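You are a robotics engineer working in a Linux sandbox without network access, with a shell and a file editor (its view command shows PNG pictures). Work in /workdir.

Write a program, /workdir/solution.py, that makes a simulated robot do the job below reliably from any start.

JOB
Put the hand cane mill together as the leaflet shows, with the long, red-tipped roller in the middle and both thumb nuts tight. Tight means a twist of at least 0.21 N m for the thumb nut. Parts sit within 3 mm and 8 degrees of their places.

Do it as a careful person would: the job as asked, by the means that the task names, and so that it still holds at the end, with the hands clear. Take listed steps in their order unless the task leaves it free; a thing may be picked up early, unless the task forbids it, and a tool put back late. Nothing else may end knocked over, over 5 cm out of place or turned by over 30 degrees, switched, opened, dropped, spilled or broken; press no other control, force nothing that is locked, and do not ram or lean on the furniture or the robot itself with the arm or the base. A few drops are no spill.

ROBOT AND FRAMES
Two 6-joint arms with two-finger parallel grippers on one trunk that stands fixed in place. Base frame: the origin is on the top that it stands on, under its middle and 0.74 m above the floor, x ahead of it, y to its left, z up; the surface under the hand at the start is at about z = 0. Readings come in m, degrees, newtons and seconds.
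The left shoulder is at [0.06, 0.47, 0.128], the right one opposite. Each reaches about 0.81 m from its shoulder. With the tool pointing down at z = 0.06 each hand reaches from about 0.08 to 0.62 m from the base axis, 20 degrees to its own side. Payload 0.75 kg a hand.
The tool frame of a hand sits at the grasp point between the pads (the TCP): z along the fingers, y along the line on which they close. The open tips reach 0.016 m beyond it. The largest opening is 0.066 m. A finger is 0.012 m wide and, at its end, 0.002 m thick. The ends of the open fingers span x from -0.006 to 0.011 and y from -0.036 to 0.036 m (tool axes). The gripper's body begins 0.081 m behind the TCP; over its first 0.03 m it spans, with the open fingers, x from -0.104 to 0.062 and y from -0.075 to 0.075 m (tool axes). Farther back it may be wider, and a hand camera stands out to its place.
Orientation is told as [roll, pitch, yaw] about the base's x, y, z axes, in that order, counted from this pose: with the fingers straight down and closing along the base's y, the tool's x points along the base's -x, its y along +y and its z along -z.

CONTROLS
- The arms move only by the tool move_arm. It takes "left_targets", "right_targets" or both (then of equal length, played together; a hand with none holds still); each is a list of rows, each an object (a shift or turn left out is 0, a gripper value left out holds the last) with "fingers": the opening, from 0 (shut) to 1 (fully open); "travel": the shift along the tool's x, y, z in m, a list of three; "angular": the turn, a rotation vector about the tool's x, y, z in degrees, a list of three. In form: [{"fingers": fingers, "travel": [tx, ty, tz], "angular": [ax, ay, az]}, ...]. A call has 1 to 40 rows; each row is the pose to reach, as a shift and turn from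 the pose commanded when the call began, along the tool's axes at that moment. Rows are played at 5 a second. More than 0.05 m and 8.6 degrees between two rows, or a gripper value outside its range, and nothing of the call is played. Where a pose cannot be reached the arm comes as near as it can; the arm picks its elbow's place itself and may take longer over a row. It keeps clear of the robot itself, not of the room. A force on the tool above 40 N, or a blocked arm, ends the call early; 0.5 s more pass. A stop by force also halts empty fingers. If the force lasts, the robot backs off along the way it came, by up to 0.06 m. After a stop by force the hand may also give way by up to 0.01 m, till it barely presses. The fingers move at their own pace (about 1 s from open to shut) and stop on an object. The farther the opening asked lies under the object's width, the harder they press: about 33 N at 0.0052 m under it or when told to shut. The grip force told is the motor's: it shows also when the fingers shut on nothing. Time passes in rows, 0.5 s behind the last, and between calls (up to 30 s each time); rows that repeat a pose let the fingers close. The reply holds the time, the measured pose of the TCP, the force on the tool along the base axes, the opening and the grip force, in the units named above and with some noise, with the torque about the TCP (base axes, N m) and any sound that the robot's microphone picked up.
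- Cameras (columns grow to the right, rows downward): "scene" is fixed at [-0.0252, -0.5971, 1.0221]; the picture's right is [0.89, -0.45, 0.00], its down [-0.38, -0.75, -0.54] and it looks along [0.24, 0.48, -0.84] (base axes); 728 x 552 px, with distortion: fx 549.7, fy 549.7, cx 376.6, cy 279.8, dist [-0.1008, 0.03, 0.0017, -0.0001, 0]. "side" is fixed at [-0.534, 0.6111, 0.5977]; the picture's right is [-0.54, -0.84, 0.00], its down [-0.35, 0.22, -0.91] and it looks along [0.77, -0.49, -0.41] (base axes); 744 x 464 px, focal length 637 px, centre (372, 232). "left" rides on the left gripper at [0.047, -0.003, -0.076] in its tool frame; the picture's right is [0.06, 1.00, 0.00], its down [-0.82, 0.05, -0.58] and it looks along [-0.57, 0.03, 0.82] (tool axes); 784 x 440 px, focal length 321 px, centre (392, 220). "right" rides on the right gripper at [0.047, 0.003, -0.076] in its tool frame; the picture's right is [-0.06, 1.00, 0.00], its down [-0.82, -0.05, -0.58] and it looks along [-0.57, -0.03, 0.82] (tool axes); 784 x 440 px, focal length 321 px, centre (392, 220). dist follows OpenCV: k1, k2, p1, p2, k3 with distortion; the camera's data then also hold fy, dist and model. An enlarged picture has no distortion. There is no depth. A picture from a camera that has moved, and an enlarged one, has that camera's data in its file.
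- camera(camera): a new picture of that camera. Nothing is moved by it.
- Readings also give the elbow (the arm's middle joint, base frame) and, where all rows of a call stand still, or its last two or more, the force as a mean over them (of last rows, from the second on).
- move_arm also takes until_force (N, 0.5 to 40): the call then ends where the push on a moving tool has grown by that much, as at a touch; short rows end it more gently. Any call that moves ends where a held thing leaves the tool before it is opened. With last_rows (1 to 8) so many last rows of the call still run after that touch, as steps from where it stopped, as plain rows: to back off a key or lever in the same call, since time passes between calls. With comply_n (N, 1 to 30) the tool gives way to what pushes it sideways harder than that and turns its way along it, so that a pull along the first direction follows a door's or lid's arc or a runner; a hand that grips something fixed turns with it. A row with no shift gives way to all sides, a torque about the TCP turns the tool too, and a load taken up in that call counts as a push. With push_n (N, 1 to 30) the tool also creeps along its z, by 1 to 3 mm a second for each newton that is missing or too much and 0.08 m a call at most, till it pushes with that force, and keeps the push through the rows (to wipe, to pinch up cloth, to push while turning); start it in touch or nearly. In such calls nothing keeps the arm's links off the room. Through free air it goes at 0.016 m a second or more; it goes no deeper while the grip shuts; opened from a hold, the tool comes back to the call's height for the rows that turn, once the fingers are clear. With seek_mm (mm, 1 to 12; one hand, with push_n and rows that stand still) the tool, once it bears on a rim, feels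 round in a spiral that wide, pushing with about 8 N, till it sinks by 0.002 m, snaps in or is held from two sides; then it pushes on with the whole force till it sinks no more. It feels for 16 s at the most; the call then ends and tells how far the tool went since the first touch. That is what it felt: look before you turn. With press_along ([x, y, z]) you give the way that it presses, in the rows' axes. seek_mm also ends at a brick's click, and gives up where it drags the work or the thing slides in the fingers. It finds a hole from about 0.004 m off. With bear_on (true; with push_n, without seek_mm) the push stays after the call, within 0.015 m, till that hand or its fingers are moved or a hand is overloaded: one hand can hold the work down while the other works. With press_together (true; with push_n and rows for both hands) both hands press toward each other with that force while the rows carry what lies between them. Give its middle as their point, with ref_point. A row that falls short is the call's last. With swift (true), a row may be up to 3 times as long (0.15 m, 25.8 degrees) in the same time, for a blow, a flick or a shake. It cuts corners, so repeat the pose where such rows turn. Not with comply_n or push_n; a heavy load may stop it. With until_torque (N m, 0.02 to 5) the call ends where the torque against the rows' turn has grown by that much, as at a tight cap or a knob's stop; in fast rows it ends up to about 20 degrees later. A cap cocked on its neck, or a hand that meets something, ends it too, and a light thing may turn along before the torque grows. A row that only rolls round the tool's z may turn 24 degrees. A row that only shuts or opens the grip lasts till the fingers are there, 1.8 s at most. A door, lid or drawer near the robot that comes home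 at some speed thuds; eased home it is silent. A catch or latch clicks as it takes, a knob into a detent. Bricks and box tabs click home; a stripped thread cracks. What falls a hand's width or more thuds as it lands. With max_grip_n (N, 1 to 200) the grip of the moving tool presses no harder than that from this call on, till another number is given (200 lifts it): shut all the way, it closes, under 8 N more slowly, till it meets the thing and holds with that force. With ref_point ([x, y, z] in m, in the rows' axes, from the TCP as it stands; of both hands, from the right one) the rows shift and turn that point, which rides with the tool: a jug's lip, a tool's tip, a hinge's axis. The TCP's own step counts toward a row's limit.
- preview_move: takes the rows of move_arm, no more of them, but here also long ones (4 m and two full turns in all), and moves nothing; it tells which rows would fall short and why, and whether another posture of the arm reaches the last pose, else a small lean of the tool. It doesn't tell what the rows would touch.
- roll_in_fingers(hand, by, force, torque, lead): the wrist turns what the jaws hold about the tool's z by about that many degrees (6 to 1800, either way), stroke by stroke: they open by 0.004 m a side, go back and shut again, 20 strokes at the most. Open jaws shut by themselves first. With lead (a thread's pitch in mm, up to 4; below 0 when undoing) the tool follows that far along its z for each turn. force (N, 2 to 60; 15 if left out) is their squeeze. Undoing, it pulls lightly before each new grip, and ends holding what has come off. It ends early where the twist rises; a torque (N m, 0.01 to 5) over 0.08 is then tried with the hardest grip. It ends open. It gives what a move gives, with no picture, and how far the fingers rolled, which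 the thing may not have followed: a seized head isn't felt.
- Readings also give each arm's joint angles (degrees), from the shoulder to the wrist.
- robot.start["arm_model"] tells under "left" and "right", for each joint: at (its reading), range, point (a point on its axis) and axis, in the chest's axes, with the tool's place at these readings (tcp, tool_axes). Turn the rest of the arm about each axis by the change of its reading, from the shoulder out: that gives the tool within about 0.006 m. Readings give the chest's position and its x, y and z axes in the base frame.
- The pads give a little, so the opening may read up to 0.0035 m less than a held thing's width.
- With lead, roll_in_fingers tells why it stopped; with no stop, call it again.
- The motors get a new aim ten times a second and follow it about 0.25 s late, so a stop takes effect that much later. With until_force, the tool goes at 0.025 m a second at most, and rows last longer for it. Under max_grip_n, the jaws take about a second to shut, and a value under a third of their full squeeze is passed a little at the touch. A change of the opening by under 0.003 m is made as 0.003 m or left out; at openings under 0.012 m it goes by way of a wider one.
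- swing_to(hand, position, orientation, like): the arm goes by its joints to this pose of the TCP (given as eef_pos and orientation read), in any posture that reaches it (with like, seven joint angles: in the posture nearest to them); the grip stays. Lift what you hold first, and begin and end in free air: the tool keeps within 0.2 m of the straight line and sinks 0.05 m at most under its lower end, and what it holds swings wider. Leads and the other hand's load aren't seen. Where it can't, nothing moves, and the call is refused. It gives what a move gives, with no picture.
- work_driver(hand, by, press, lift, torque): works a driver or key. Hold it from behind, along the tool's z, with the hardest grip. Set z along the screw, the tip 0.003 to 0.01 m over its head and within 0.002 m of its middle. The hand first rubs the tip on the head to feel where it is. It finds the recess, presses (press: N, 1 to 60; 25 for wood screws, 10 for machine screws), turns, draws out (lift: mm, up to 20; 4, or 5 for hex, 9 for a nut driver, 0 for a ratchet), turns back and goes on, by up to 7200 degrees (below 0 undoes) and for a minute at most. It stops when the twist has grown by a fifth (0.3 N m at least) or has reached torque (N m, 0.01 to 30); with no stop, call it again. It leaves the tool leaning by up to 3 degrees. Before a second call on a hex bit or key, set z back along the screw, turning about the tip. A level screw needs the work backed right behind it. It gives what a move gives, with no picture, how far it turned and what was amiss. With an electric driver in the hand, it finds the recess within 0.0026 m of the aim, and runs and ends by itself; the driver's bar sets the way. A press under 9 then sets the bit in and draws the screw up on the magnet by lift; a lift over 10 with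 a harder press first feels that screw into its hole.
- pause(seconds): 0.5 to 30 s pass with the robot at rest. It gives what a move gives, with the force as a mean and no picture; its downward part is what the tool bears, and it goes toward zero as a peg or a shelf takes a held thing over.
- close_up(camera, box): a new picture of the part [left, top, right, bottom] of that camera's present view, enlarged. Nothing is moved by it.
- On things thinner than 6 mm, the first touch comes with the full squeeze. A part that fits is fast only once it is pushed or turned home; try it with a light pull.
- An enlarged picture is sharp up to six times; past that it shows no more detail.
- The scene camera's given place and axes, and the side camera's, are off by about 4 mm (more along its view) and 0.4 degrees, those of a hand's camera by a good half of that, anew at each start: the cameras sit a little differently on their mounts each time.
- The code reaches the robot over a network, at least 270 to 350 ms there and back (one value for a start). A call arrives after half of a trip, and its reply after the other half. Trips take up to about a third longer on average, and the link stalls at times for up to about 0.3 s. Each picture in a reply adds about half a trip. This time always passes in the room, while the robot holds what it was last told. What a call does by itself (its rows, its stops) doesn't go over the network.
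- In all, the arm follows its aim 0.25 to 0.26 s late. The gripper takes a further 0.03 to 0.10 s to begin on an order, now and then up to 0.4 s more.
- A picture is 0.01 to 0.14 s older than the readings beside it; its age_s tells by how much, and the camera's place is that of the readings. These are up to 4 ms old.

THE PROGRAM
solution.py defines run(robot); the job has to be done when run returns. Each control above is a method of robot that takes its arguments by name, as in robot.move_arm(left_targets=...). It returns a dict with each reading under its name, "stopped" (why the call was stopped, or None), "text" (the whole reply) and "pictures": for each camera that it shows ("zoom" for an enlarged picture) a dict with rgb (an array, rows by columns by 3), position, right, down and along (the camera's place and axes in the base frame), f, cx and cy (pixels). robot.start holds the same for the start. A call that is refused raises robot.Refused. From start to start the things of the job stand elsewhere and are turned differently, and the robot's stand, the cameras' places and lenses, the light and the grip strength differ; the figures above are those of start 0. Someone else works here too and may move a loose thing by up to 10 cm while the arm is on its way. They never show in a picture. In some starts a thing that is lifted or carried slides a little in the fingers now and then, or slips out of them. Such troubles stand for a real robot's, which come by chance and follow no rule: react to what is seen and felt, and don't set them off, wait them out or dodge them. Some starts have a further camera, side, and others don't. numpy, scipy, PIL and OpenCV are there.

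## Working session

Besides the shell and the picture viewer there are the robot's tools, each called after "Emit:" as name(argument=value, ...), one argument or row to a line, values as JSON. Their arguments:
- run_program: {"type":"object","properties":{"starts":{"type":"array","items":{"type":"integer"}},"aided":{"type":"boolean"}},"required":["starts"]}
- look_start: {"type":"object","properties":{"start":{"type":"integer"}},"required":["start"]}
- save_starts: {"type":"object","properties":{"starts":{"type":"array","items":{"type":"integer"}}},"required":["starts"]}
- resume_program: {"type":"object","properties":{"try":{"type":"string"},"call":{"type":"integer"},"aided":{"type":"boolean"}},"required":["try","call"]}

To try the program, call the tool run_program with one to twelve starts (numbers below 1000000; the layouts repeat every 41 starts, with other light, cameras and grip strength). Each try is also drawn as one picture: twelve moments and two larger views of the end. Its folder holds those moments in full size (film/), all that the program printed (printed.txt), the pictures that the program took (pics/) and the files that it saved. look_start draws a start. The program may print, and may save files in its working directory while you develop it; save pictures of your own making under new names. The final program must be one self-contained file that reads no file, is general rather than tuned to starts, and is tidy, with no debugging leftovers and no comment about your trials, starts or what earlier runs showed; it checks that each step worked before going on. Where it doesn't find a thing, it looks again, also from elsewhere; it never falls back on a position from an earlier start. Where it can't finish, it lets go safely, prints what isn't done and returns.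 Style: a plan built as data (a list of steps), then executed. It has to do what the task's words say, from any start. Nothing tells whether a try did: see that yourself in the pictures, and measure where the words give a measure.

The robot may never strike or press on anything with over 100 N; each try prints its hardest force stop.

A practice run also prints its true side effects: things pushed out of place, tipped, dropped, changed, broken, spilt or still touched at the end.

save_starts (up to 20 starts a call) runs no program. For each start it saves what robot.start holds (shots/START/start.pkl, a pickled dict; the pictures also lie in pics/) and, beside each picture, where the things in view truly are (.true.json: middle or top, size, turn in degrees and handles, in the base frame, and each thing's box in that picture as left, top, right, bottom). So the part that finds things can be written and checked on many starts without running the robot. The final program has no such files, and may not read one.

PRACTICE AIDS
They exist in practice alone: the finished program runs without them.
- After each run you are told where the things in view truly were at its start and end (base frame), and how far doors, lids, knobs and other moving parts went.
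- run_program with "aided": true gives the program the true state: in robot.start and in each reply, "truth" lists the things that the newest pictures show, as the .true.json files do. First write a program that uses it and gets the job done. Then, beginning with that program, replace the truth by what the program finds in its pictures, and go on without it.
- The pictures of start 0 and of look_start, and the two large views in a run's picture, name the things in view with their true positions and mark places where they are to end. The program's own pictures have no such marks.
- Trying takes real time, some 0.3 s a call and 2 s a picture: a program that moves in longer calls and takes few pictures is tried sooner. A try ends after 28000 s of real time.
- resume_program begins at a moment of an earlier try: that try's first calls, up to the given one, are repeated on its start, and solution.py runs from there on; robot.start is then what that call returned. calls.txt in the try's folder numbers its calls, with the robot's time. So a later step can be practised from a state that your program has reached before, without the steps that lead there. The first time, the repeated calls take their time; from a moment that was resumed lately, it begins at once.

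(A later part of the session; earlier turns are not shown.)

```bash
cd /workdir; cat src/3_vision.py src/4_arms.py
```

```text
# ---------------------------------------------------------------- matching shapes to pictures

class Picture:
    """A picture without distortion, and what is known of where it was taken."""

    def __init__(self, camera, data, blockers=()):
        self.camera, self.blockers = camera, list(blockers)     # (shape, pose) in the camera's frame
        self.rgb, self.focal = data['rgb'], float(data['f'])
        self.centre = np.array([data['cx'], data['cy']]) - 0.5
        self.size = np.array(self.rgb.shape[1::-1])
        self.read_pose = read_camera_pose(data)
        if data.get('dist') is not None:
            matrix = np.array([[self.focal, 0, self.centre[0]],
                               [0, data.get('fy', self.focal), self.centre[1]], [0, 0, 1]])
            self.rgb = cv2.undistort(self.rgb, matrix, np.array(data['dist']))

    @property
    def view(self):
        """The pose from which it was truly taken."""
        return self.camera.view(self.read_pose)

    def view_rates(self):
        """How that pose changes with each of the camera's errors."""
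        view = self.view
        return np.column_stack([twist_from(view, self.camera.view(self.read_pose, change)) / 1e-5
                                for change in 1e-5 * np.eye(len(self.camera.errors))])

    def pixels(self, points):
        """Where points, given in the camera's frame, appear."""
        return self.centre + self.focal * points[..., :2] / np.maximum(points[..., 2:], 1e-3)

    def shows(self, points, border=3):
        pixels = self.pixels(points)
        return (points[..., Z] > 20) & ((pixels > border) & (pixels < self.size - 1 - border)).all(-1)

    def tinted(self, hue):
        """1 where the picture has about this hue, else 0."""
        hues, saturation, _ = cv2.split(cv2.cvtColor(self.rgb.astype(np.float32), cv2.COLOR_RGB2HSV))
        return ((np.abs((hues - hue + 180) % 360 - 180) < 18) & (saturation > 0.3)).astype(np.float32)


def read_camera_pose(data):
    u, _, v = np.linalg.svd(np.column_stack([data['right'], data['down'], data['along']]))
    pose = shift(*np.multiply(data['position'], 1000))
    pose[:3, :3] = u @ v
    return pose


@functools.lru_cache(maxsize=2)
class Edges:
    """The edges in a picture."""

    def __init__(self, picture):
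        level = cv2.GaussianBlur(20 * np.sqrt(picture.rgb.astype(np.float32) + 8), (0, 0), 1)
        self.slope_x = cv2.Scharr(level, -1, 1, 0, scale=1 / 32)
        self.slope_y = cv2.Scharr(level, -1, 0, 1, scale=1 / 32)
        xx, yy, xy = (cv2.transform(a * b, np.ones((1, 3))) for a, b in (
            (self.slope_x, self.slope_x), (self.slope_y, self.slope_y), (self.slope_x, self.slope_y)))
        self.noise = max(0.5, math.sqrt(np.median((xx + yy)[::4, ::4])))
        self.fields = {1: np.dstack([xx - yy, 2 * xy]) / (xx + yy + 9 * self.noise ** 2)[..., None]}
        self.clear = np.ones(xx.shape, np.float32)  # where the robot does not block the view
        for shape, pose in picture.blockers:
            for solid in shape.solids * (shape in (FINGER, PALM, LIMB)):
                corners = apply(pose, solid.points)
                if corners[:, Z].min() > 0:
                    cv2.fillConvexPoly(self.clear, cv2.convexHull(picture.pixels(corners).astype(np.int32)), 0)

    def field(self, blur):
        """Edge directions as vectors at twice their angle, smeared over `blur` pixels."""
        if blur not in self.fields:
            smeared = cv2.GaussianBlur(self.fields[1], (0, 0), 0.9 * blur) * (0.6 * blur)
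            self.fields[blur] = smeared / np.sqrt(1 + smeared[..., :1] ** 2 + smeared[..., 1:] ** 2)
        return self.fields[blur]

    def snap(self, pixels, normals, reach):
        """How far along each normal the likeliest edge lies, and how clear it is."""
        steps = np.arange(-int(2 * reach + 2), int(2 * reach + 2) + 0.1, 0.5)
        tangents = normals[:, ::-1] * (1, -1)
        probes = pixels[:, None] + steps[:, None] * normals[:, None]
        x, y = (sum(sample(slope, probes + aside * tangents[:, None]) for aside in (-1.5, 0, 1.5)) / 3
                for slope in (self.slope_x, self.slope_y))
        across, along = (np.linalg.norm(x * way[:, :1, None] + y * way[:, 1:, None], axis=2)
                         for way in (normals, tangents))
        inner = across[:, 1:-1]
        strength = np.maximum(inner - 1.5 * along[:, 1:-1] - 0.3 * self.noise, 0)
        clarity = (inner >= across[:, :-2]) * (inner > across[:, 2:]) * strength / (strength + 2 * self.noise)
        row, best = np.arange(len(pixels)), np.argmax(clarity * np.exp(-0.5 * (steps[1:-1] / reach) ** 2), 1)
        a, b, c = (across[row, best + i] for i in range(3))
        return steps[best + 1] + 0.25 * np.clip((a - c) / np.minimum(a - 2 * b + c, -1e-6), -1, 1), clarity[row, best]


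def sample(image, pixels):
    return cv2.remap(image, np.ascontiguousarray(pixels, np.float32), None, cv2.INTER_LINEAR)


def doubled(normals):
    x, y = normals[..., 0], normals[..., 1]
    return np.stack([x * x - y * y, 2 * x * y], -1)


def hidden(points, things):
    """Which points lie behind one of the (shape, pose) pairs; all is in the camera's frame."""
    lengths = np.linalg.norm(points, axis=1)
    covered = np.zeros(len(points), bool)
    for shape, pose in things:
        middle = apply(pose, shape.middle)[0]
        near = np.flatnonzero(~covered & (middle @ middle - (points @ middle / lengths) ** 2 < shape.radius ** 2))
        if len(near):
            back = inverse(pose)
            rays = points[near] @ back[:3, :3].T
            for planes in shape.planes:
                enter, leave = pierce(planes, back[:3, 3], rays)
                covered[near] |= (np.minimum(leave, 1) - np.maximum(enter, 0)) * lengths[near] > 0.3
    return covered


class Outline:
    """The edges of a shape that should show in a picture, if it has about the given pose."""

    def __init__(self, picture, shape, pose, blockers, count):
        marks = shape.edges(inverse(pose)[:3, 3])
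        points = apply(pose, marks[:, :3])
        ends = apply(pose, marks[:, :3] + EDGE_STEP * marks[:, 3:6])
        lengths = distance(picture.pixels(points), picture.pixels(ends)) * picture.shows(points)
        self.spacing = max(2.5, lengths.sum() / count / 2)
        tally = np.floor(np.cumsum(np.minimum(lengths / self.spacing, 1)) + 1e-6)
        chosen = np.flatnonzero(np.diff(tally, prepend=0) > 0)
        self.marks = marks[chosen[~hidden(points[chosen], [(shape, pose), *blockers])]]
        self.picture, self.weights = picture, self.marks[:, 6]
        self.length = self.weights.sum() * self.spacing

    def project(self, pose):
        """Pixels and normals of the edges, and how the pixels move with a twist of the pose."""
        points = apply(pose, self.marks[:, :3])
        pixels = self.picture.pixels(points)
        tangents = self.picture.pixels(points + 0.01 * self.marks[:, 3:6] @ pose[:3, :3].T) - pixels
        normals = tangents[:, ::-1] * (-1, 1) / (np.linalg.norm(tangents, axis=1, keepdims=True) + 1e-12)
        rates = np.concatenate([np.tile(np.eye(2), (len(points), 1, 1)),
                                -points[:, :2, None] / points[:, 2:, None]], 2)
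        rates *= self.picture.focal / points[:, 2:, None]
        return pixels, normals, np.concatenate([rates, np.cross((points - pose[:3, 3])[:, None], rates)], 2)

    def search(self, pose, root):
        """The best few guesses, coarse to fine; a guess g stands for the twist root @ g."""
        pixels, normals, rates = self.project(pose)
        rates = rates @ root
        across = np.einsum('ni,nik->nk', normals, rates)
        metric = across.T @ across / len(pixels) + 1e-9 * np.eye(6)
        if np.trace(metric) < 1:
            return np.zeros((1, 6))
        wanted = (doubled(normals) * self.weights[:, None] / self.weights.sum()).astype(np.float32).ravel()
        rates, pixels = rates.reshape(-1, 6).T.astype(np.float32), pixels.astype(np.float32).ravel()
        coarsest = int(2 ** np.clip(round(math.log2(np.trace(metric) / 16) / 2), 0, 3))
        count = 4 * np.prod(np.sqrt(1 + 16 * np.linalg.eigvalsh(metric) / coarsest ** 2))
        guesses = np.r_[np.zeros((1, 6)), 1.2 * RANDOM.normal(size=(int(np.clip(count, 300, 12000)), 6))]
        for blur in [b for b in (8, 8, 4, 4, 2, 2, 1, 1) if b <= coarsest]:
            probes = (guesses.astype(np.float32) @ rates + pixels).reshape(len(guesses), -1, 2)
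            scores = sample(Edges(self.picture).field(blur), probes).reshape(len(guesses), -1) @ wanted
            front = guesses[np.argsort(ODDNESS * (guesses ** 2).sum(1) - scores)[:150]]
            best = front[thinned(front @ np.linalg.cholesky(metric), 1.2 * blur, 12)]
            jitter = np.linalg.cholesky(inverse(4 * np.eye(6) + 4 * metric / blur ** 2))
            children = np.repeat(best, 900 // len(best), 0)
            guesses = np.r_[best, children + RANDOM.normal(size=children.shape) @ jitter.T]
        return best[:3]

    def refine(self, pose, root, guess, reaches):
        """Least squares on the nearest edges; gives the guess, its information and its support."""
        coarse = max(1, self.picture.focal / np.median(apply(pose, self.marks[:, :3])[:, Z]) / 6)
        for reach in coarse * np.array(reaches):
            pixels, normals, rates = self.project(nudge(pose, root @ guess))
            rates = np.einsum('ni,nik->nk', normals, rates)
            offsets, clarity = Edges(self.picture).snap(pixels, normals, reach)
            found = self.weights * clarity * np.clip(1 - (offsets / reach / 2) ** 2, 0, 1) ** 2
            weighted = rates.T * found * min(1, self.spacing / 5) * (reaches[-1] / reach) ** 2
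            information = weighted @ rates
            guess = guess + np.linalg.solve(root.T @ information @ root + np.eye(6),
                                            root.T @ weighted @ offsets - guess)
        return guess, information, found.sum() / self.weights.sum()


ODDNESS = 0.004     # support that a match forfeits per squared standard deviation


def thinned(points, apart, count):
    """Indices of the first points that keep their distance from all earlier ones."""
    free, chosen = np.ones(len(points), bool), []
    while free.any() and len(chosen) < count:
        chosen.append(free.argmax())
        free &= distance(points, points[chosen[-1]]) > apart
    return chosen


@dataclass
class Match:
    kind: Kind
    pose: np.ndarray                # in the camera's frame
    information: np.ndarray = None
    support: float = 0              # share of the expected edges that are there
    surprise: float = 0             # standard deviations from what was expected
    length: float = 0               # pixels of expected edge

    @property
    def merit(self):
        return self.support - ODDNESS * self.surprise ** 2

    @property
    def sound(self):
        return self.support >= self.kind.seen and self.surprise < 4.5 and self.length > 50


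def match(picture, kind, pose, covariance, blockers):
    """Fits a thing that is expected at a pose in the camera's frame."""
    root = np.linalg.cholesky(covariance + 1e-10 * np.eye(6))
    outline = Outline(picture, kind.shape, pose, blockers, 160)
    if len(outline.marks) < 12:
        return Match(kind, pose)
    fits = [outline.refine(pose, root, guess, (1.5, 1, 0.8)) for guess in outline.search(pose, root)]
    guess = max(fits, key=lambda fit: fit[2] - ODDNESS * fit[0] @ fit[0])[0]
    outline = Outline(picture, kind.shape, nudge(pose, root @ guess), blockers, 320)
    if len(outline.marks) < 12:
        return Match(kind, pose)
    guess, information, support = outline.refine(pose, root, guess, (1.5, 1.2, 1, 0.8, 0.8))
    return Match(kind, nudge(pose, root @ guess), information, support, np.linalg.norm(guess), outline.length)


def sphere_points(count):
    height = np.linspace(-1, 1, 2 * count + 1)[1::2]
    angle = np.arange(count) * np.pi * (3 - math.sqrt(5))
    return np.c_[np.sqrt(1 - height ** 2)[:, None] * np.c_[np.cos(angle), np.sin(angle)], height]


DIRECTIONS = sphere_points(160)


@functools.cache
def sketch(shape, direction):
    """A few edge marks that show from one of the DIRECTIONS; long parallel edges get less than their share."""
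    eye = shape.middle + max(450, 3 * shape.radius) * DIRECTIONS[direction]
    marks = np.r_[shape.edges(eye), shape.grain]
    marks = marks[~hidden(marks[:, :3] - eye, [(shape, shift(*-eye))])]
    share = marks[:, 6] * np.linalg.norm(np.cross(marks[:, 3:6], DIRECTIONS[direction]), axis=1)
    parallel = np.abs(marks[:, 3:6] @ DIRECTIONS.T).argmax(1)
    tally = np.cumsum(share / np.sqrt(np.maximum(np.bincount(parallel, share), 0.12 * share.sum()))[parallel])
    count = int(np.clip(share.sum() / 8, 36, 70))
    return marks[np.searchsorted(tally, (np.arange(count) + 0.5) / count * tally[-1])].astype(np.float32)


def batches(rows, size):
    return (rows[start:start + size] for start in range(0, len(rows), size))


def rough_fits(picture, shape, poses, slack):
    """How well the picture bears out each of many poses, to within `slack` mm, and the share that shows."""
    eyes = -np.einsum('nji,nj->ni', poses[:, :3, :3], poses[:, :3, 3]) - shape.middle
    levels = np.clip(np.log2(slack * picture.focal / np.linalg.norm(eyes, axis=1)), 0, 3).round().astype(int)
    keys = 4 * (eyes @ DIRECTIONS.T).argmax(1) + levels
    edges, scores, shares = Edges(picture), np.zeros(len(poses)), np.zeros(len(poses))
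    for key in np.unique(keys):
        marks = sketch(shape, key // 4)
        for rows in batches(np.flatnonzero(keys == key), 1000):
            frames = poses[rows, :3].swapaxes(0, 1).astype(np.float32)
            x, y, z = frames[..., :3] @ marks[:, :3].T + frames[..., 3:]
            dx, dy, dz = frames[..., :3] @ marks[:, 3:6].T
            z = np.maximum(z, 1)
            x, y = x / z, y / z
            dx, dy = dx - x * dz, dy - y * dz
            pixels = cv2.merge([picture.focal * x + float(picture.centre[0]), picture.focal * y + float(picture.centre[1])])
            (cosine, sine), clear = cv2.split(sample(edges.field(2 ** (key % 4)), pixels)), sample(edges.clear, pixels)
            agreement = (cosine * (dy * dy - dx * dx) - 2 * sine * dx * dy) / (dx * dx + dy * dy + 1e-6)
            scores[rows], shares[rows] = (clear * agreement).mean(1), clear.mean(1)
    return scores, shares


def leaders(shape, poses, scores, apart, count):
    """The best poses that differ clearly from each other."""
    best = poses[np.argsort(-scores)[:4000]]
    ends = shape.corners[[shape.corners[:, Z].argmin(), shape.corners[:, Z].argmax()]] * (0, 0, 1)
    if np.ptp(shape.corners[:, X]) > 2 * np.ptp(shape.corners[:, Y]) or shape.radius > 100:
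        ends = shape.corners[[shape.corners[:, X].argmin(), shape.corners[:, X].argmax()]]
    return best[thinned(apply(best, ends).reshape(len(best), -1), apart, count)]
# ---------------------------------------------------------------- cameras and arms

class Camera:
    """A fixed camera; `errors` says how far it sits from where it is said to be."""
    doubt = spread(5, 0.5)

    def __init__(self, robot, name):
        self.robot, self.name = robot, name
        self.errors = np.zeros(len(self.doubt))

    def picture(self, arms, box=None):
        """A new picture, or an enlarged part of one, in which these arms may stand in the way."""
        if box is None:
            data = self.robot.camera(camera=self.name)['pictures'][self.name]
        else:
            data = self.robot.close_up(camera=self.name, box=[float(v) for v in box])['pictures']['zoom']
        back = inverse(self.view(read_camera_pose(data)))
        arms = sorted(arms, key=lambda arm: arm is not self)
        return Picture(self, data, [(shape, back @ pose) for arm in arms for shape, pose in arm.solids(arm is self)])

    def view(self, read_pose, change=0):
        """Where the camera truly is when its pose reads so."""
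        return nudge(read_pose, self.errors + change)

    def correct(self, change):
        self.errors = self.errors + change


UPPER_ARM, CROOK, FOREARM, HAND = math.hypot(60, 300), math.degrees(math.atan2(60, 300)), 300, 200
FULL_GAP = 66
BACK_OFF = 55   # how far from a grasp the hand comes in and goes out
LOAD = 2        # where in an arm's solids the held part stands
JOINT_LOW, JOINT_HIGH = np.array([-64, -98, 27, -120, 12, -169]), np.array([75.5, 66, 168, 120, 123, 169])
JOINT_EASE = np.array([4, 10, 22, 40, 15, 8])       # so near a limit a posture counts as strained
JOINT_LEVER = np.array([8, 8, 5, 3.5, 3.5, 1.3])    # mm that the hand moves per degree


class Arm(Camera):
    """An arm and its camera.  Its errors are joint offsets and twists of its foot and its camera."""
    doubt = np.r_[1.2, 0.5, 0.6, 3.5, 1.2, 3.5, spread((4, 4, 1), 0.35), spread(2.5, 0.25)]

    def __init__(self, robot, name):
        super().__init__(robot, name)
        self.side = -1 if name == 'left' else 1
        self.shoulder = shift(60, -470 * self.side, 128)
        self.lag = np.zeros(6)      # what the joints trail by, beyond sag and friction
        self.load = None            # the part that it holds
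        self.shut = False
        self.note(robot.start)
        self.aim = self.read_pose   # the commanded pose, to which rows are relative
        self.astray = True          # whether that pose is known only roughly
        self.lens = inverse(self.read_pose) @ read_camera_pose(robot.start['pictures'][name])

    def links(self, joints):
        """Poses of the elbow, the wrist and the tool, seen from the shoulder."""
        q = np.moveaxis(joints, -1, 0)
        elbow = spin(Z, self.side * q[0]) @ spin(Y, q[1]) @ shift(60, 0, 300) @ spin(Y, q[2] - 90)
        wrist = elbow @ shift(FOREARM) @ spin(X, self.side * q[3]) @ spin(Y, q[4]) @ spin(X, self.side * q[5])
        return elbow, wrist, wrist @ shift(HAND) @ spin(Y, 90)

    def solve(self, tool):
        """Joints for tool poses seen from the shoulder; not a number where out of reach."""
        x, y, z = np.moveaxis(tool[..., :3, 3] - HAND * tool[..., :3, Z], -1, 0)
        span = np.sqrt(x * x + y * y + z * z)
        with np.errstate(invalid='ignore'):
            rise = np.arccos((UPPER_ARM ** 2 + span ** 2 - FOREARM ** 2) / (2 * UPPER_ARM * span))
            bend = np.arccos((UPPER_ARM ** 2 + FOREARM ** 2 - span ** 2) / (2 * UPPER_ARM * FOREARM))
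        waist = np.degrees(np.arctan2(y, x))
        shoulder = np.degrees(np.arctan2(np.hypot(x, y), z) - rise) - CROOK
        elbow = 180 + CROOK - np.degrees(bend)
        rest = spin(Y, 90 - shoulder - elbow) @ spin(Z, -waist) @ tool @ spin(Y, -90)
        return np.stack([self.side * waist, shoulder, elbow,
                         self.side * np.degrees(np.arctan2(rest[..., 1, 0], -rest[..., 2, 0])),
                         np.degrees(np.arccos(np.clip(rest[..., 0, 0], -1, 1))),
                         self.side * np.degrees(np.arctan2(rest[..., 0, 1], rest[..., 0, 2]))], -1)

    @property
    def foot(self):
        return nudge(self.shoulder, self.errors[6:12])

    @property
    def mount(self):
        return nudge(self.lens, self.errors[12:])

    def pose_at(self, joints):
        """Where the tool truly is when the joints read so."""
        return self.foot @ self.links(joints + self.errors[:6])[-1]

    def joints_for(self, tool):
        return self.solve(inverse(self.foot) @ tool) - self.errors[:6]

    @property
    def pose(self):
        return self.pose_at(self.joints)

    def view(self, read_pose, change=0):
        errors = self.errors + change
        joints = self.solve(inverse(self.shoulder) @ read_pose @ inverse(self.lens))
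        tool = nudge(self.shoulder, errors[6:12]) @ self.links(joints + errors[:6])[-1]
        return tool @ nudge(self.lens, errors[12:])

    def solids(self, own_view=False):
        """The (shape, pose) of its fingers, of what they hold and, but for its own view, of the rest."""
        tool = self.pose
        solids = [(FINGER, tool @ pose) for pose in finger_poses(self.gap)]
        if self.load:
            solids.append((self.load.kind.shape, tool @ self.load.in_hand))
        if not own_view:
            forearm = self.foot @ self.links(self.joints)[0]
            upper_arm = forearm @ spin(Y, CROOK - self.joints[2]) @ shift(-UPPER_ARM)
            solids += [(PALM, tool), (LIMB, forearm), (LIMB, upper_arm)]
        return solids

    @property
    def skin(self):
        """Points on the hand and then on what it holds, in the tool's frame."""
        held = [apply(self.load.in_hand, self.load.kind.shape.skin(9))] if self.load else []
        return np.concatenate([hand_skin(round(self.gap), 14), *held])

    @staticmethod
    def strain(joints):
        """0 for an easy posture, more near the limits and infinite beyond them."""
        slack = np.minimum(joints - JOINT_LOW, JOINT_HIGH - joints) / JOINT_EASE
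        return np.where((slack > 0).all(-1), (np.clip(1 - slack, 0, 1) ** 2).sum(-1), np.inf)

    def reaches(self, tool):
        return np.isfinite(self.strain(self.joints_for(tool)))

    def note(self, reply):
        roll, pitch, yaw = reply[self.name + '_orientation']
        place = shift(*np.multiply(reply[self.name + '_eef_pos'], 1000))
        self.read_pose = place @ spin(Z, yaw) @ spin(Y, pitch) @ spin(X, roll) @ DOWNWARD
        self.joints = self.solve(inverse(self.shoulder) @ self.read_pose)
        self.gap = 1000 * reply[self.name + '_finger_gap']
        return reply

    def lose_aim(self):
        self.aim, self.astray = self.read_pose, True

    def swing(self, joints):
        """Goes to a posture by the robot's own means, after which the commanded pose is known."""
        aim = self.shoulder @ self.links(joints)[-1]
        angles = Rotation.from_matrix((aim @ DOWNWARD)[:3, :3]).as_euler('xyz', degrees=True)
        reply = self.note(self.robot.swing_to(hand=self.name, position=(aim[:3, 3] / 1000).tolist(),
                                              orientation=angles.tolist(), like=np.insert(joints, 2, 0).tolist()))
        self.aim, self.astray = aim, False
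        self.check(reply)

    def check(self, reply):
        if reply['stopped'] or 'out of reach' in reply['text']:
            self.lose_aim()
            raise Trouble(f"{self.name} arm stopped: {reply['stopped'] or 'out of reach'}")

    def send(self, aims, **settings):
        rows = []
        for aim in aims:
            twist = twist_from(IDENTITY, inverse(self.aim) @ aim)
            rows.append(dict(travel=(twist[:3] / 1000).tolist(), angular=np.degrees(twist[3:]).tolist(), **settings))
        reply = self.note(self.robot.move_arm(**{self.name + '_targets': rows}))
        self.aim = aims[-1]
        self.check(reply)

    def set_gap(self, gap):
        self.shut = gap == 0
        self.send([self.aim] * 2, fingers=float(np.clip(gap / FULL_GAP, 0, 1)))

    def roll(self, gap, degrees, **limits):
        """Sets the fingers and rolls the hand; gives the twist that it ends with, or None if a limit ended it."""
        angles = np.linspace(0, degrees, int(abs(degrees) / 23) + 2)[1:]
        rows = [dict(fingers=gap / FULL_GAP)] * 2 + [dict(angular=[0, 0, float(angle)]) for angle in angles]
        self.shut = gap == 0
        reply = self.note(self.robot.move_arm(**{self.name + '_targets': rows}, **limits))
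        if reply['stopped']:
            return self.lose_aim()
        self.aim = self.aim @ spin(Z, degrees)
        return -self.read_pose[:3, Z] @ reply[self.name + '_wrist_torque']

    def roll_to(self, gap, angle, **limits):
        return self.roll(gap, angle - self.side * self.joints[5], **limits)

    def play(self, path, change, learn=True):
        """Runs through postures, leading each joint by its sag and its friction."""
        sag = 0.0036 * (np.linalg.norm(self.links(path)[1][:, :2, 3], axis=1, keepdims=True) - 80)
        centre = path - self.lag - sag * (0, 1, 0, 0, 0, 0) - (0, 0, 0.45, 0, 0, 0)
        friction = (0.15, 0.55, 0.5, 0.15, 0.15, 0.1) + sag * (0, 0.4, 0, 0, 0, 0)
        way = change * JOINT_LEVER
        led = centre + friction * np.clip(way / (0.1 * np.abs(way).max() + 1e-9), -1, 1)
        self.send(self.shoulder @ self.links(np.r_[led, led[[-1, -1]], centre[-1:]])[-1])
        if learn:
            self.lag = self.lag + 0.4 * np.clip(self.joints - path[-1], -1.5, 1.5)

    def travel(self, joints):
        """A smooth move, straight in the joints."""
        start, change = self.joints, joints - self.joints
        poses = self.pose_at(start + np.linspace(0, 1, 9)[:, None] * change)
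        steps = np.array([twist_from(a, b) for a, b in zip(poses, poses[1:])])
        rows = 8 * max(np.linalg.norm(steps[:, :3], axis=1).max() / 21,
                       np.degrees(np.linalg.norm(steps[:, 3:], axis=1)).max() / 4.4)
        pieces = int(rows / 33) + 1
        time = np.linspace(0, 1, int(rows / pieces) + 4)[1:, None]
        for piece in range(pieces):
            self.play(start + change * (piece + time * time * (3 - 2 * time)) / pieces, change)

    def glide(self, tool, pace=5, learn=True):
        """A slow move along a straight line, at `pace` mm a row."""
        twist = twist_from(tool, self.pose)
        turn = np.degrees(np.linalg.norm(twist[3:]))
        if turn < 1:
            twist[3:] = 0
        rows = min(36, int(max(np.linalg.norm(twist[:3]) / pace, turn / 2.5)) + 1)
        path = self.joints_for(np.array([nudge(tool, twist * left) for left in np.linspace(1, 0, rows + 1)]))
        if np.isnan(path).any() or np.abs(np.diff(path, axis=0)).max() > 12:
            raise Trouble(f'{self.name} arm cannot move straight there')
        self.play(path[1:], path[-1] - path[0], learn)

    def back_off(self):
        """Draws the hand back from where it has let go, as far as it can."""
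        tool = self.pose
        ways = np.array([tool @ shift(z=-BACK_OFF), shift(z=40) @ tool, tool @ shift(z=-25), shift(z=12) @ tool])
        if self.reaches(ways).any():
            self.glide(ways[self.reaches(ways).argmax()], 7)
```

```bash
cd /workdir; cat src/5_world.py src/6_search.py src/8_workplace.py
```

```text
# ---------------------------------------------------------------- what is known

ON_TABLE = spread((3, 3, 0.1), (0.1, 0.1, 3))
IN_HAND = spread((2.5, 1, 3), (1.2, 3, 3))     # in the tool's axes


class Thing:
    def __init__(self, kind, pose):
        self.kind, self.pose = kind, pose
        self.in_hand = None     # its pose in the tool's frame, while it is held
        self.clarity = 0        # the support with which it was last seen there
        self.fitted = False
        self.misses = 0         # pictures in a row that should have shown it and did not

    @property
    def middle(self):
        return apply(self.pose, self.kind.shape.middle)[0]

    @property
    def upright(self):
        return lean(self.pose) < 10

    def correct(self, change):
        self.pose = nudge(self.pose, change)


class World:
    """A Kalman filter over the errors of arms and cameras and the poses of things."""

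    def __init__(self, cameras):
        self.covariance, self.slots, self.things = np.zeros((0, 0)), {}, []
        for camera in cameras:
            camera.errors = np.zeros(len(camera.doubt))
            self.doubt(camera, camera.doubt)

    def scratch(self):
        """A copy in which guesses can be tried out."""
        other = World([])
        other.covariance, other.slots, other.things = self.covariance.copy(), dict(self.slots), self.things
        return other

    def doubt(self, member, deviations):
        """Sets aside how sure the filter was of a camera or thing."""
        if member not in self.slots:
            self.slots[member] = slice(len(self.covariance), len(self.covariance) + len(deviations))
            self.covariance = block_diag(self.covariance, np.eye(len(deviations)))
        slot = self.slots[member]
        self.covariance[slot], self.covariance[:, slot] = 0, 0
        self.covariance[slot, slot] = np.diag(deviations ** 2)

    def add(self, thing, deviations=ON_TABLE):
        self.things.append(thing)
        self.doubt(thing, deviations)
        return thing

    def of_kind(self, kind):
        return [thing for thing in self.things if thing.kind is kind]

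    def solids(self, but=None):
        """The (shape, pose) of all that is not in a hand."""
        return [(STAND, IDENTITY)] + [(thing.kind.shape, thing.pose) for thing in self.things
                                      if thing is not but and thing.in_hand is None]

    def occupied(self, guess):
        """Whether known things take up the room that a guess needs."""
        points = apply(guess.pose, guess.kind.shape.core)
        taken = np.any([(apply(inverse(pose), points) @ planes[:, :3].T + planes[:, 3] < 0).all(1)
                        for shape, pose in self.solids() for planes in shape.planes], axis=0)
        return taken.mean() > 0.15

    def blockers(self, picture, but=None):
        back = inverse(picture.view)
        return [(shape, back @ pose) for shape, pose in self.solids(but)] + picture.blockers

    def expect(self, picture, thing):
        """A thing's pose in the camera's frame, its rates of change and its covariance."""
        view = picture.view
        axes, carry = np.kron(np.eye(2), view[:3, :3].T), np.eye(6)
        carry[:3, 3:] = np.cross(thing.pose[:3, 3] - view[:3, 3], np.eye(3))
        rates = np.zeros((6, len(self.covariance)))
        rates[:, self.slots[picture.camera]] = -axes @ carry @ picture.view_rates
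        rates[:, self.slots[thing]] = axes
        noise = carry @ np.diag(spread(0.15, 0.04) ** 2) @ carry.T + np.diag(spread(0.1, 0.15) ** 2)
        return inverse(view) @ thing.pose, rates, rates @ self.covariance @ rates.T + axes @ noise @ axes.T

    def observe(self, picture, thing, turns=(0,), alone=False):
        """Matches a thing, trying these turns about its axis, and learns from a sound match.

        With `alone` it learns about that thing only.
        """
        pose, rates, covariance = self.expect(picture, thing)
        blockers = self.blockers(picture, thing)
        tries = [(match(picture, thing.kind, pose @ spin(Z, turn), covariance, blockers), turn) for turn in turns]
        found, turn = max(tries, key=lambda pair: pair[0].merit)
        if found.sound:
            thing.pose, thing.misses = thing.pose @ spin(Z, turn), 0
            gain = self.covariance @ rates.T @ inverse(covariance)
            if alone:
                gain *= np.isin(np.arange(len(gain)), np.r_[self.slots[thing]])[:, None]
            after = inverse(inverse(covariance) + found.information)
            self.covariance -= gain @ (covariance - after) @ gain.T
            change = gain @ twist_from(pose @ spin(Z, turn), found.pose)
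            for member in [thing] if alone else self.slots:
                member.correct(change[self.slots[member]])
        return found

    def prominence(self, picture, thing):
        """Pixels of edge that a thing should show."""
        pose = inverse(picture.view) @ thing.pose
        if not picture.shows(apply(pose, thing.kind.shape.corners)).any():
            return 0
        return Outline(picture, thing.kind.shape, pose, self.blockers(picture, thing), 40).length

    def learn(self, picture, but=None):
        """Takes the things in a picture as landmarks, and notes those that are not there."""
        slot = self.slots[picture.camera]
        self.covariance[slot, slot] += np.diag((0.005 * picture.camera.doubt) ** 2)
        sizes = {thing: self.prominence(picture, thing) for thing in self.things
                 if thing.in_hand is None and thing is not but and thing.kind not in (LEAFLET, BLOCK)}
        for thing in sorted(sizes, key=lambda thing: (thing.kind is not BASE, -sizes[thing]))[:6]:
            if sizes[thing] > 80:
                found = self.observe(picture, thing)
                thing.misses += found.length > 150 and found.support < 0.5 * thing.kind.seen

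    def measure_load(self, picture):
        """Measures how a held part sits in the fingers, which it may have slid in."""
        arm = picture.camera
        part, tool = arm.load, inverse(arm.mount)
        shape, axes = part.kind.shape, np.kron(np.eye(2), tool[:3, :3])
        blockers = [blocker for blocker in self.blockers(picture) if blocker is not picture.blockers[LOAD]]

        def fit(pose):
            return match(picture, part.kind, pose, axes @ np.diag(IN_HAND ** 2) @ axes.T, blockers)

        found = fit(tool @ part.in_hand)
        if not found.sound or found.support < 0.8 * part.clarity:
            far = min(48, shape.radius)
            x, z, angle = np.mgrid[-far:far:2, -12:far / 2:2, -45:46:2.5].reshape(3, -1)
            poses = tool @ shift(x, 0, z + 11) @ spin(Y, angle) @ shift(z=-11) @ part.in_hand
            for other in map(fit, leaders(shape, poses, rough_fits(picture, shape, poses, 1.5)[0], 5, 6)):
                if other.sound and other.support > found.support + 0.08:
                    found = other
        if found.sound:
            picture.blockers[LOAD], part.clarity = (shape, found.pose), found.support
            self.learn(picture)
            part.in_hand = arm.mount @ found.pose
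        return found.sound
# ---------------------------------------------------------------- searching the table

TABLE = (-40, 740, -820, 840)   # the part of it that the arms can get at
HOPELESS = 0.12                 # mean rough fit under which a pose is given up


class Raster:
    """Many poses that a thing may have, each a turn at a spot, and how well pictures bear them out."""

    def __init__(self, kind, turns, spots, slack):
        self.kind, self.turns, self.spots, self.slack = kind, turns, spots, slack
        self.total = np.zeros(np.broadcast_shapes(turns.shape[:2], (1, len(spots))), np.float32)
        self.views = np.zeros_like(self.total)

    @classmethod
    def covering(cls, kind, rest, spots):
        """All the ways in which a thing may lie on one of its sides at these spots."""
        span = 360 if 1 < lean(rest) < 179 else kind.period
        count = int(math.radians(span) * sweep(kind, rest) / (2 * leeway(kind))) + 1
        return cls(kind, spin(Z, span * (np.arange(count)[:, None] / count - 0.5)) @ rest, spots, leeway(kind))

    def finer(self):
        """A raster round the best poses of this one."""
        best = self.best(200)
        step = 0.55 * self.slack
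        grid = np.mgrid[-1:2, -1:2, 0:1].reshape(3, -1).T * step
        spots = (best[:, None, :3, 3] + grid).reshape(-1, 3)
        turns = np.repeat(shift(*-best[:, :3, 3].T) @ best, len(grid), 0)
        angles = np.arange(-1, 2)[:, None] * math.degrees(1.2 * step / sweep(self.kind, turns[0]))
        return Raster(self.kind, spin(Z, angles) @ turns, spots, self.slack / 2.5)

    def poses(self, turn, spot):
        poses = np.broadcast_to(self.turns, self.total.shape + (4, 4))[turn, spot]
        poses[:, :3, 3] += self.spots[spot]
        return poses

    def score(self, picture, blockers):
        """Adds a picture's evidence, passing over the poses that earlier ones have ruled out."""
        back = inverse(picture.view)
        points = apply(back, self.spots + apply(self.turns[0, 0], self.kind.shape.middle) * (0, 0, 1))
        alive = self.total >= HOPELESS * (self.views - 0.8)
        seen = alive.any(0) & picture.shows(points, 12) & (points[:, Z] < self.kind.shape.radius * picture.focal / 10)
        seen[seen] = ~hidden(points[seen], blockers)
        steepness = np.abs(points @ back[:3, Z]) / np.linalg.norm(points, axis=1)
        for rows in batches(np.argwhere(seen & alive), 30000):
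            turn, spot = rows.T
            scores, shares = rough_fits(picture, self.kind.shape, back @ self.poses(turn, spot), self.slack)
            self.total[turn, spot] += steepness[spot] * np.maximum(scores, 0)
            self.views[turn, spot] += steepness[spot] * shares

    def best(self, count):
        scores = self.total / (self.views + 1)
        poses = self.poses(scores.argmax(0), np.arange(len(self.spots)))
        return leaders(self.kind.shape, poses, scores.max(0), min(25, self.kind.shape.radius / 3), count)


def leeway(kind):
    return np.clip(kind.shape.radius / 16, 2.5, 9)


def likely_spots(kind, region, relief, pictures, highest):
    """A grid over the level ground of a region, thinned to where these pictures show the kind's colour."""
    step = 1.5 * leeway(kind)
    spots = np.mgrid[region[0]:region[1]:step, region[2]:region[3]:step].reshape(2, -1).T
    spots = np.c_[spots, relief.floor(spots)]
    spots = spots[(spots[:, Z] <= highest) & (Relief([(STAND, IDENTITY)]).room(spots) > 10)]
    if kind.hue is None:
        return spots
    votes = np.zeros(len(spots))
    ring = np.insert(circle(np.clip(kind.shape.radius / 6, 11, 30), 6), Z, 15, 1)
    for picture in pictures:
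        back, tint = inverse(picture.view), picture.tinted(kind.hue)
        for rows in batches(np.flatnonzero(picture.shows(apply(back, spots))), 20000):
            votes[rows] += sample(tint, picture.pixels(apply(back, spots[rows, None] + ring))).max(1) - 0.25
    return spots[votes >= 0]


def sweep(kind, rest):
    """How far a thing reaches out from the spot on which it rests."""
    return np.linalg.norm((kind.shape.corners @ rest[:3, :3].T + rest[:3, 3])[:, :2], axis=1).max()


def candidates(world, pictures, rasters, count):
    """Things that the pictures may show, each with its support, the likeliest first."""
    rasters = [raster for raster in rasters if len(raster.spots)]
    for finer in (False, True):
        rasters = [raster.finer() if finer else raster for raster in rasters]
        for picture in pictures:
            blockers = world.blockers(picture)
            for raster in rasters:
                raster.score(picture, blockers)
    trial, supports, chosen = world.scratch(), {}, {}
    for raster in rasters:
        guesses = (Thing(raster.kind, pose) for pose in raster.best(40))
        for guess in itertools.islice(itertools.filterfalse(world.occupied, guesses), count):
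            trial.doubt(guess, spread((raster.slack + 1, raster.slack + 1, 0.3), (0.2, 0.2, 4)))
            supports[guess] = []
            chosen[guess] = sorted(pictures, key=lambda picture: -world.prominence(picture, guess))[:4]
    for picture in pictures:
        for guess, found in supports.items():
            if picture in chosen[guess]:
                result = trial.observe(picture, guess, alone=True)
                if result.length > 50:
                    found.append(result.support)
    ranked = [(sum(found) / (len(found) + 0.15) - 0.03 * (not guess.upright), guess) for guess, found in supports.items()]
    return sorted(ranked, key=lambda pair: pair[1].kind.seen - pair[0])
# ---------------------------------------------------------------- moving about and looking round

PARKED = np.array([-35, -38, 112, 0, 106, 0.])
MILL_AREA = (120, 560, -450, 450)
SCAN_POINTS = [(x, side * y, 0) for side in (1, -1) for x, y in ((150, 700), (470, 680), (480, 350), (160, 200))]
FURNISHINGS, LOOK_ALIKES = (LEAFLET, BLOCK), (SHORT, LONG)
EASY_TO_SEE, HARD_TO_SEE = (PLATE, CRANK, BUSH, GEAR, TUBE), (NUT, SHORT, LONG)
CALIBRATION_VIEWS = ((0, 20), (80, 15), (150, 25), (60, 40), (-70, 20), (-20, 35))    # wrist roll, slant


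class Workplace:
    """The arms, the cameras, and the things of the inventory as far as they have been found."""

    def __init__(self, robot, inventory):
        self.arms = [Arm(robot, name) for name in ('left', 'right')]
        self.cameras = [Camera(robot, name) for name in ('scene', 'side') if name in robot.start['pictures']]
        self.world = World(self.arms + self.cameras)
        self.inventory, self.base, self.pictures = inventory, None, []
        self.leads = []     # things that may be there, each with the radius in which to look

    def missing(self):
        return self.inventory - Counter(thing.kind for thing in self.world.things)

    def relief(self, *more):
        solids = self.world.solids() + list(more)
        for leaflet in self.world.of_kind(LEAFLET):
            behind = apply(leaflet.pose, (0, 96, 0))[0, X]
            solids.append((WALL, shift(10 * round(behind / 10))))
        return Relief(solids, max((kind.shape.corners[:, Z].max() + 20 for kind in self.missing()), default=0))

    def go(self, arm, joints):
        """Takes an arm to a posture through free air, with the other one out of the way."""
        for other in self.arms:
            if other is not arm:
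                self.park(other)
        self.follow_route(arm, joints)

    def follow_route(self, arm, joints):
        relief = self.relief()
        depth = -relief.clearances(apply(arm.pose, arm.skin), TIGHT)[0]
        clear = shift(z=min(depth + 8, 100)) @ arm.pose
        if depth > 0 and arm.reaches(clear):
            arm.glide(clear, 4, learn=False)
        if arm.astray:
            arm.swing(arm.joints)
        for via in route(arm, joints, relief):
            arm.travel(via)

    def park(self, arm):
        if np.abs(arm.joints - PARKED).max() > 6:
            self.follow_route(arm, PARKED)

    def clear_hands(self):
        for arm in self.arms:
            self.park(arm)

    def face(self, point, ranges, arms=None, **wishes):
        """Brings a free hand's camera to bear on a point, and gives that arm."""
        relief = self.relief()
        views = [(*viewpoint(arm, point, relief, ranges, **wishes), arm) for arm in arms or self.arms if not arm.load]
        _, joints, arm = min(views, key=lambda view: view[0])
        if joints is None:
            raise Trouble(f'no view of {np.round(point)}')
        self.go(arm, joints)
        if arm.gap < FULL_GAP - 2:
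            arm.set_gap(FULL_GAP)
        return arm

    def look(self, camera, but=None):
        """A new picture, with the landmarks in it learnt from."""
        picture = camera.picture(self.arms)
        self.world.learn(picture, but)
        return picture

    def close_up(self, whole, point, radius):
        """A new picture, by the camera of a whole one, of what lies round a point; None if out of view."""
        point = apply(inverse(whole.view), point)[0]
        if not whole.shows(point, -40):
            return None
        half = whole.size / 2 * np.clip(2 * radius * whole.focal / point[Z] / whole.size[X], 1 / 6, 1)
        middle = np.clip(whole.pixels(point), half, whole.size - half)
        return whole.camera.picture(self.arms, [*(middle - half), *(middle + half)])

    def fixed_views(self, points, radius):
        """Close-ups of these points by the fixed cameras, with the arms out of the way."""
        self.clear_hands()
        wholes = [camera.picture(self.arms) for camera in self.cameras]
        return list(filter(None, (self.close_up(whole, point, radius) for whole in wholes for point in points)))

    def hand_views(self, points, radius=None):
        """Pictures of these points from above, or close-ups of what lies within a radius of them."""
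        for point in points:
            with contextlib.suppress(Trouble):
                whole = self.look(self.face(point, (330, 380, 450, 540) if radius else (380, 330, 450, 540), anew=True))
                yield radius and self.close_up(whole, point, radius) or whole

    # ------------------------------------------------------------ finding things

    def find_mill(self):
        """Finds the base, by which everything else is measured, and calibrates the arms on it."""
        self.clear_hands()
        fixed = [camera.picture(self.arms) for camera in self.cameras]
        for picture in itertools.chain(fixed, self.hand_views([(300, y, 0) for y in (0, 200, -200)])):
            spots = likely_spots(BASE, MILL_AREA, self.relief(), [picture], 0)
            for _, guess in candidates(self.world, [picture], [Raster.covering(BASE, IDENTITY, spots)], 5):
                self.base = self.world.add(guess, spread((15, 15, 0.05), (0.01, 0.01, 3)))
                zoomed = self.close_up(picture, guess.middle, 260)
                if zoomed and self.world.observe(zoomed, guess).sound and self.calibrate():
                    return
                self.world = World(self.arms + self.cameras)
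        raise Trouble('cannot find the base of the mill')

    def calibrate(self):
        """Shows the base to each camera, to those on the hands from several postures; tells if they saw it."""
        for picture in self.fixed_views([self.base.middle], 260):
            self.world.learn(picture)
        self.pictures = []
        for arm in self.arms:
            seen = 0
            for roll, slant in CALIBRATION_VIEWS:
                self.face(apply(self.base.pose, (0, 0, 30))[0], (300, 360, 430), [arm], slant=slant, roll=roll)
                self.pictures.append(arm.picture(self.arms))
                seen += self.world.observe(self.pictures[-1], self.base).sound
            if seen < 0.6 * len(CALIBRATION_VIEWS):
                return False
        return True

    def scan(self):
        """Pictures of the whole table."""
        pictures = list(self.hand_views(SCAN_POINTS + RANDOM.uniform(-30, 30, (len(SCAN_POINTS), 3)) * (1, 1, 0)))
        return pictures + self.fixed_views([(x, y, 0) for x in (170, 480) for y in (-520, 0, 520)], 400)

    def survey(self):
        """Finds the rest of the inventory; the furnishings need not be there."""
        pictures, self.pictures = self.pictures + self.scan(), []
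        self.search_table(pictures, FURNISHINGS, usual_only=True)
        self.inventory -= Counter(kind for kind in self.missing() if kind in FURNISHINGS)
        for kinds in (EASY_TO_SEE, HARD_TO_SEE):
            self.search_table(pictures, kinds, usual_only=True)
        self.follow_leads()
        self.search_table(pictures, self.missing())
        self.follow_leads()
        if self.missing():
            self.search_table(self.scan(), self.missing())
            self.follow_leads()

    def loose(self, kind):
        """The parts of a kind that are still to be fitted, after looking for those that have gone astray."""
        def parts():
            return [thing for thing in self.world.things if thing.kind.grips and not thing.fitted]

        for part in parts():
            if part.misses > 1:
                self.forget(part)
        self.follow_leads()
        if not any(part.kind is kind for part in parts()):
            self.search_table(self.scan(), self.missing())
            self.follow_leads()
        if not any(part.kind is kind for part in parts()):
            raise Trouble(f'cannot find a {kind.name}')
        return [part for part in parts() if part.kind is kind]

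    def guesses(self, pictures, kinds, region, count, usual_only=False):
        """What the pictures may show of missing things, skipping what those found meanwhile rule out."""
        relief, rasters = self.relief(), []
        for kind in [kind for kind in kinds if self.missing()[kind]]:
            highest = 0 if usual_only and kind is not TUBE else 130
            spots = likely_spots(kind, region, relief, pictures, highest)
            rests = kind.rests[:1] if usual_only and kind not in LOOK_ALIKES else kind.rests
            rasters += [Raster.covering(kind, rest, spots) for rest in rests]
        for support, guess in candidates(self.world, pictures, rasters, count):
            if self.missing()[guess.kind] and not self.world.occupied(guess):
                yield support - guess.kind.seen, guess

    def search_table(self, pictures, kinds, usual_only=False):
        """Takes up what the pictures show beyond doubt, and notes the rest as leads."""
        for margin, guess in self.guesses(pictures, kinds, TABLE, 5, usual_only):
            if guess.kind in FURNISHINGS:
                if margin > 0:
                    self.world.add(guess)
            elif margin > 0.08 and guess.upright and guess.kind not in LOOK_ALIKES:
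                self.world.add(guess)
            elif margin > -0.12:
                self.leads.append((guess, 60))

    def forget(self, thing):
        """Takes a thing that is not where it was for missing."""
        self.world.things.remove(thing)
        self.leads.append((thing, 150))

    def follow_leads(self):
        """Looks closely, from several sides, at each place where a missing thing may be."""
        searched = []
        while self.leads:
            lead, radius = self.leads.pop(0)
            kinds = LOOK_ALIKES if lead.kind in LOOK_ALIKES else (lead.kind,)
            x, y, _ = lead.middle
            if any(self.missing()[kind] for kind in kinds) and (radius > 60 or not self.world.occupied(lead)) \
                    and not any(kinds == other and distance((x, y), spot) < 35 for other, spot in searched):
                searched.append((kinds, (x, y)))
                size = radius + lead.kind.shape.radius
                pictures = list(self.hand_views([(x, y, 20)] * 2, size)) + self.fixed_views([(x, y, 20)], size)
                for margin, guess in self.guesses(pictures, kinds, (x - radius, x + radius, y - radius, y + radius), 3):
                    if margin > 0:
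                        self.world.add(guess)
```

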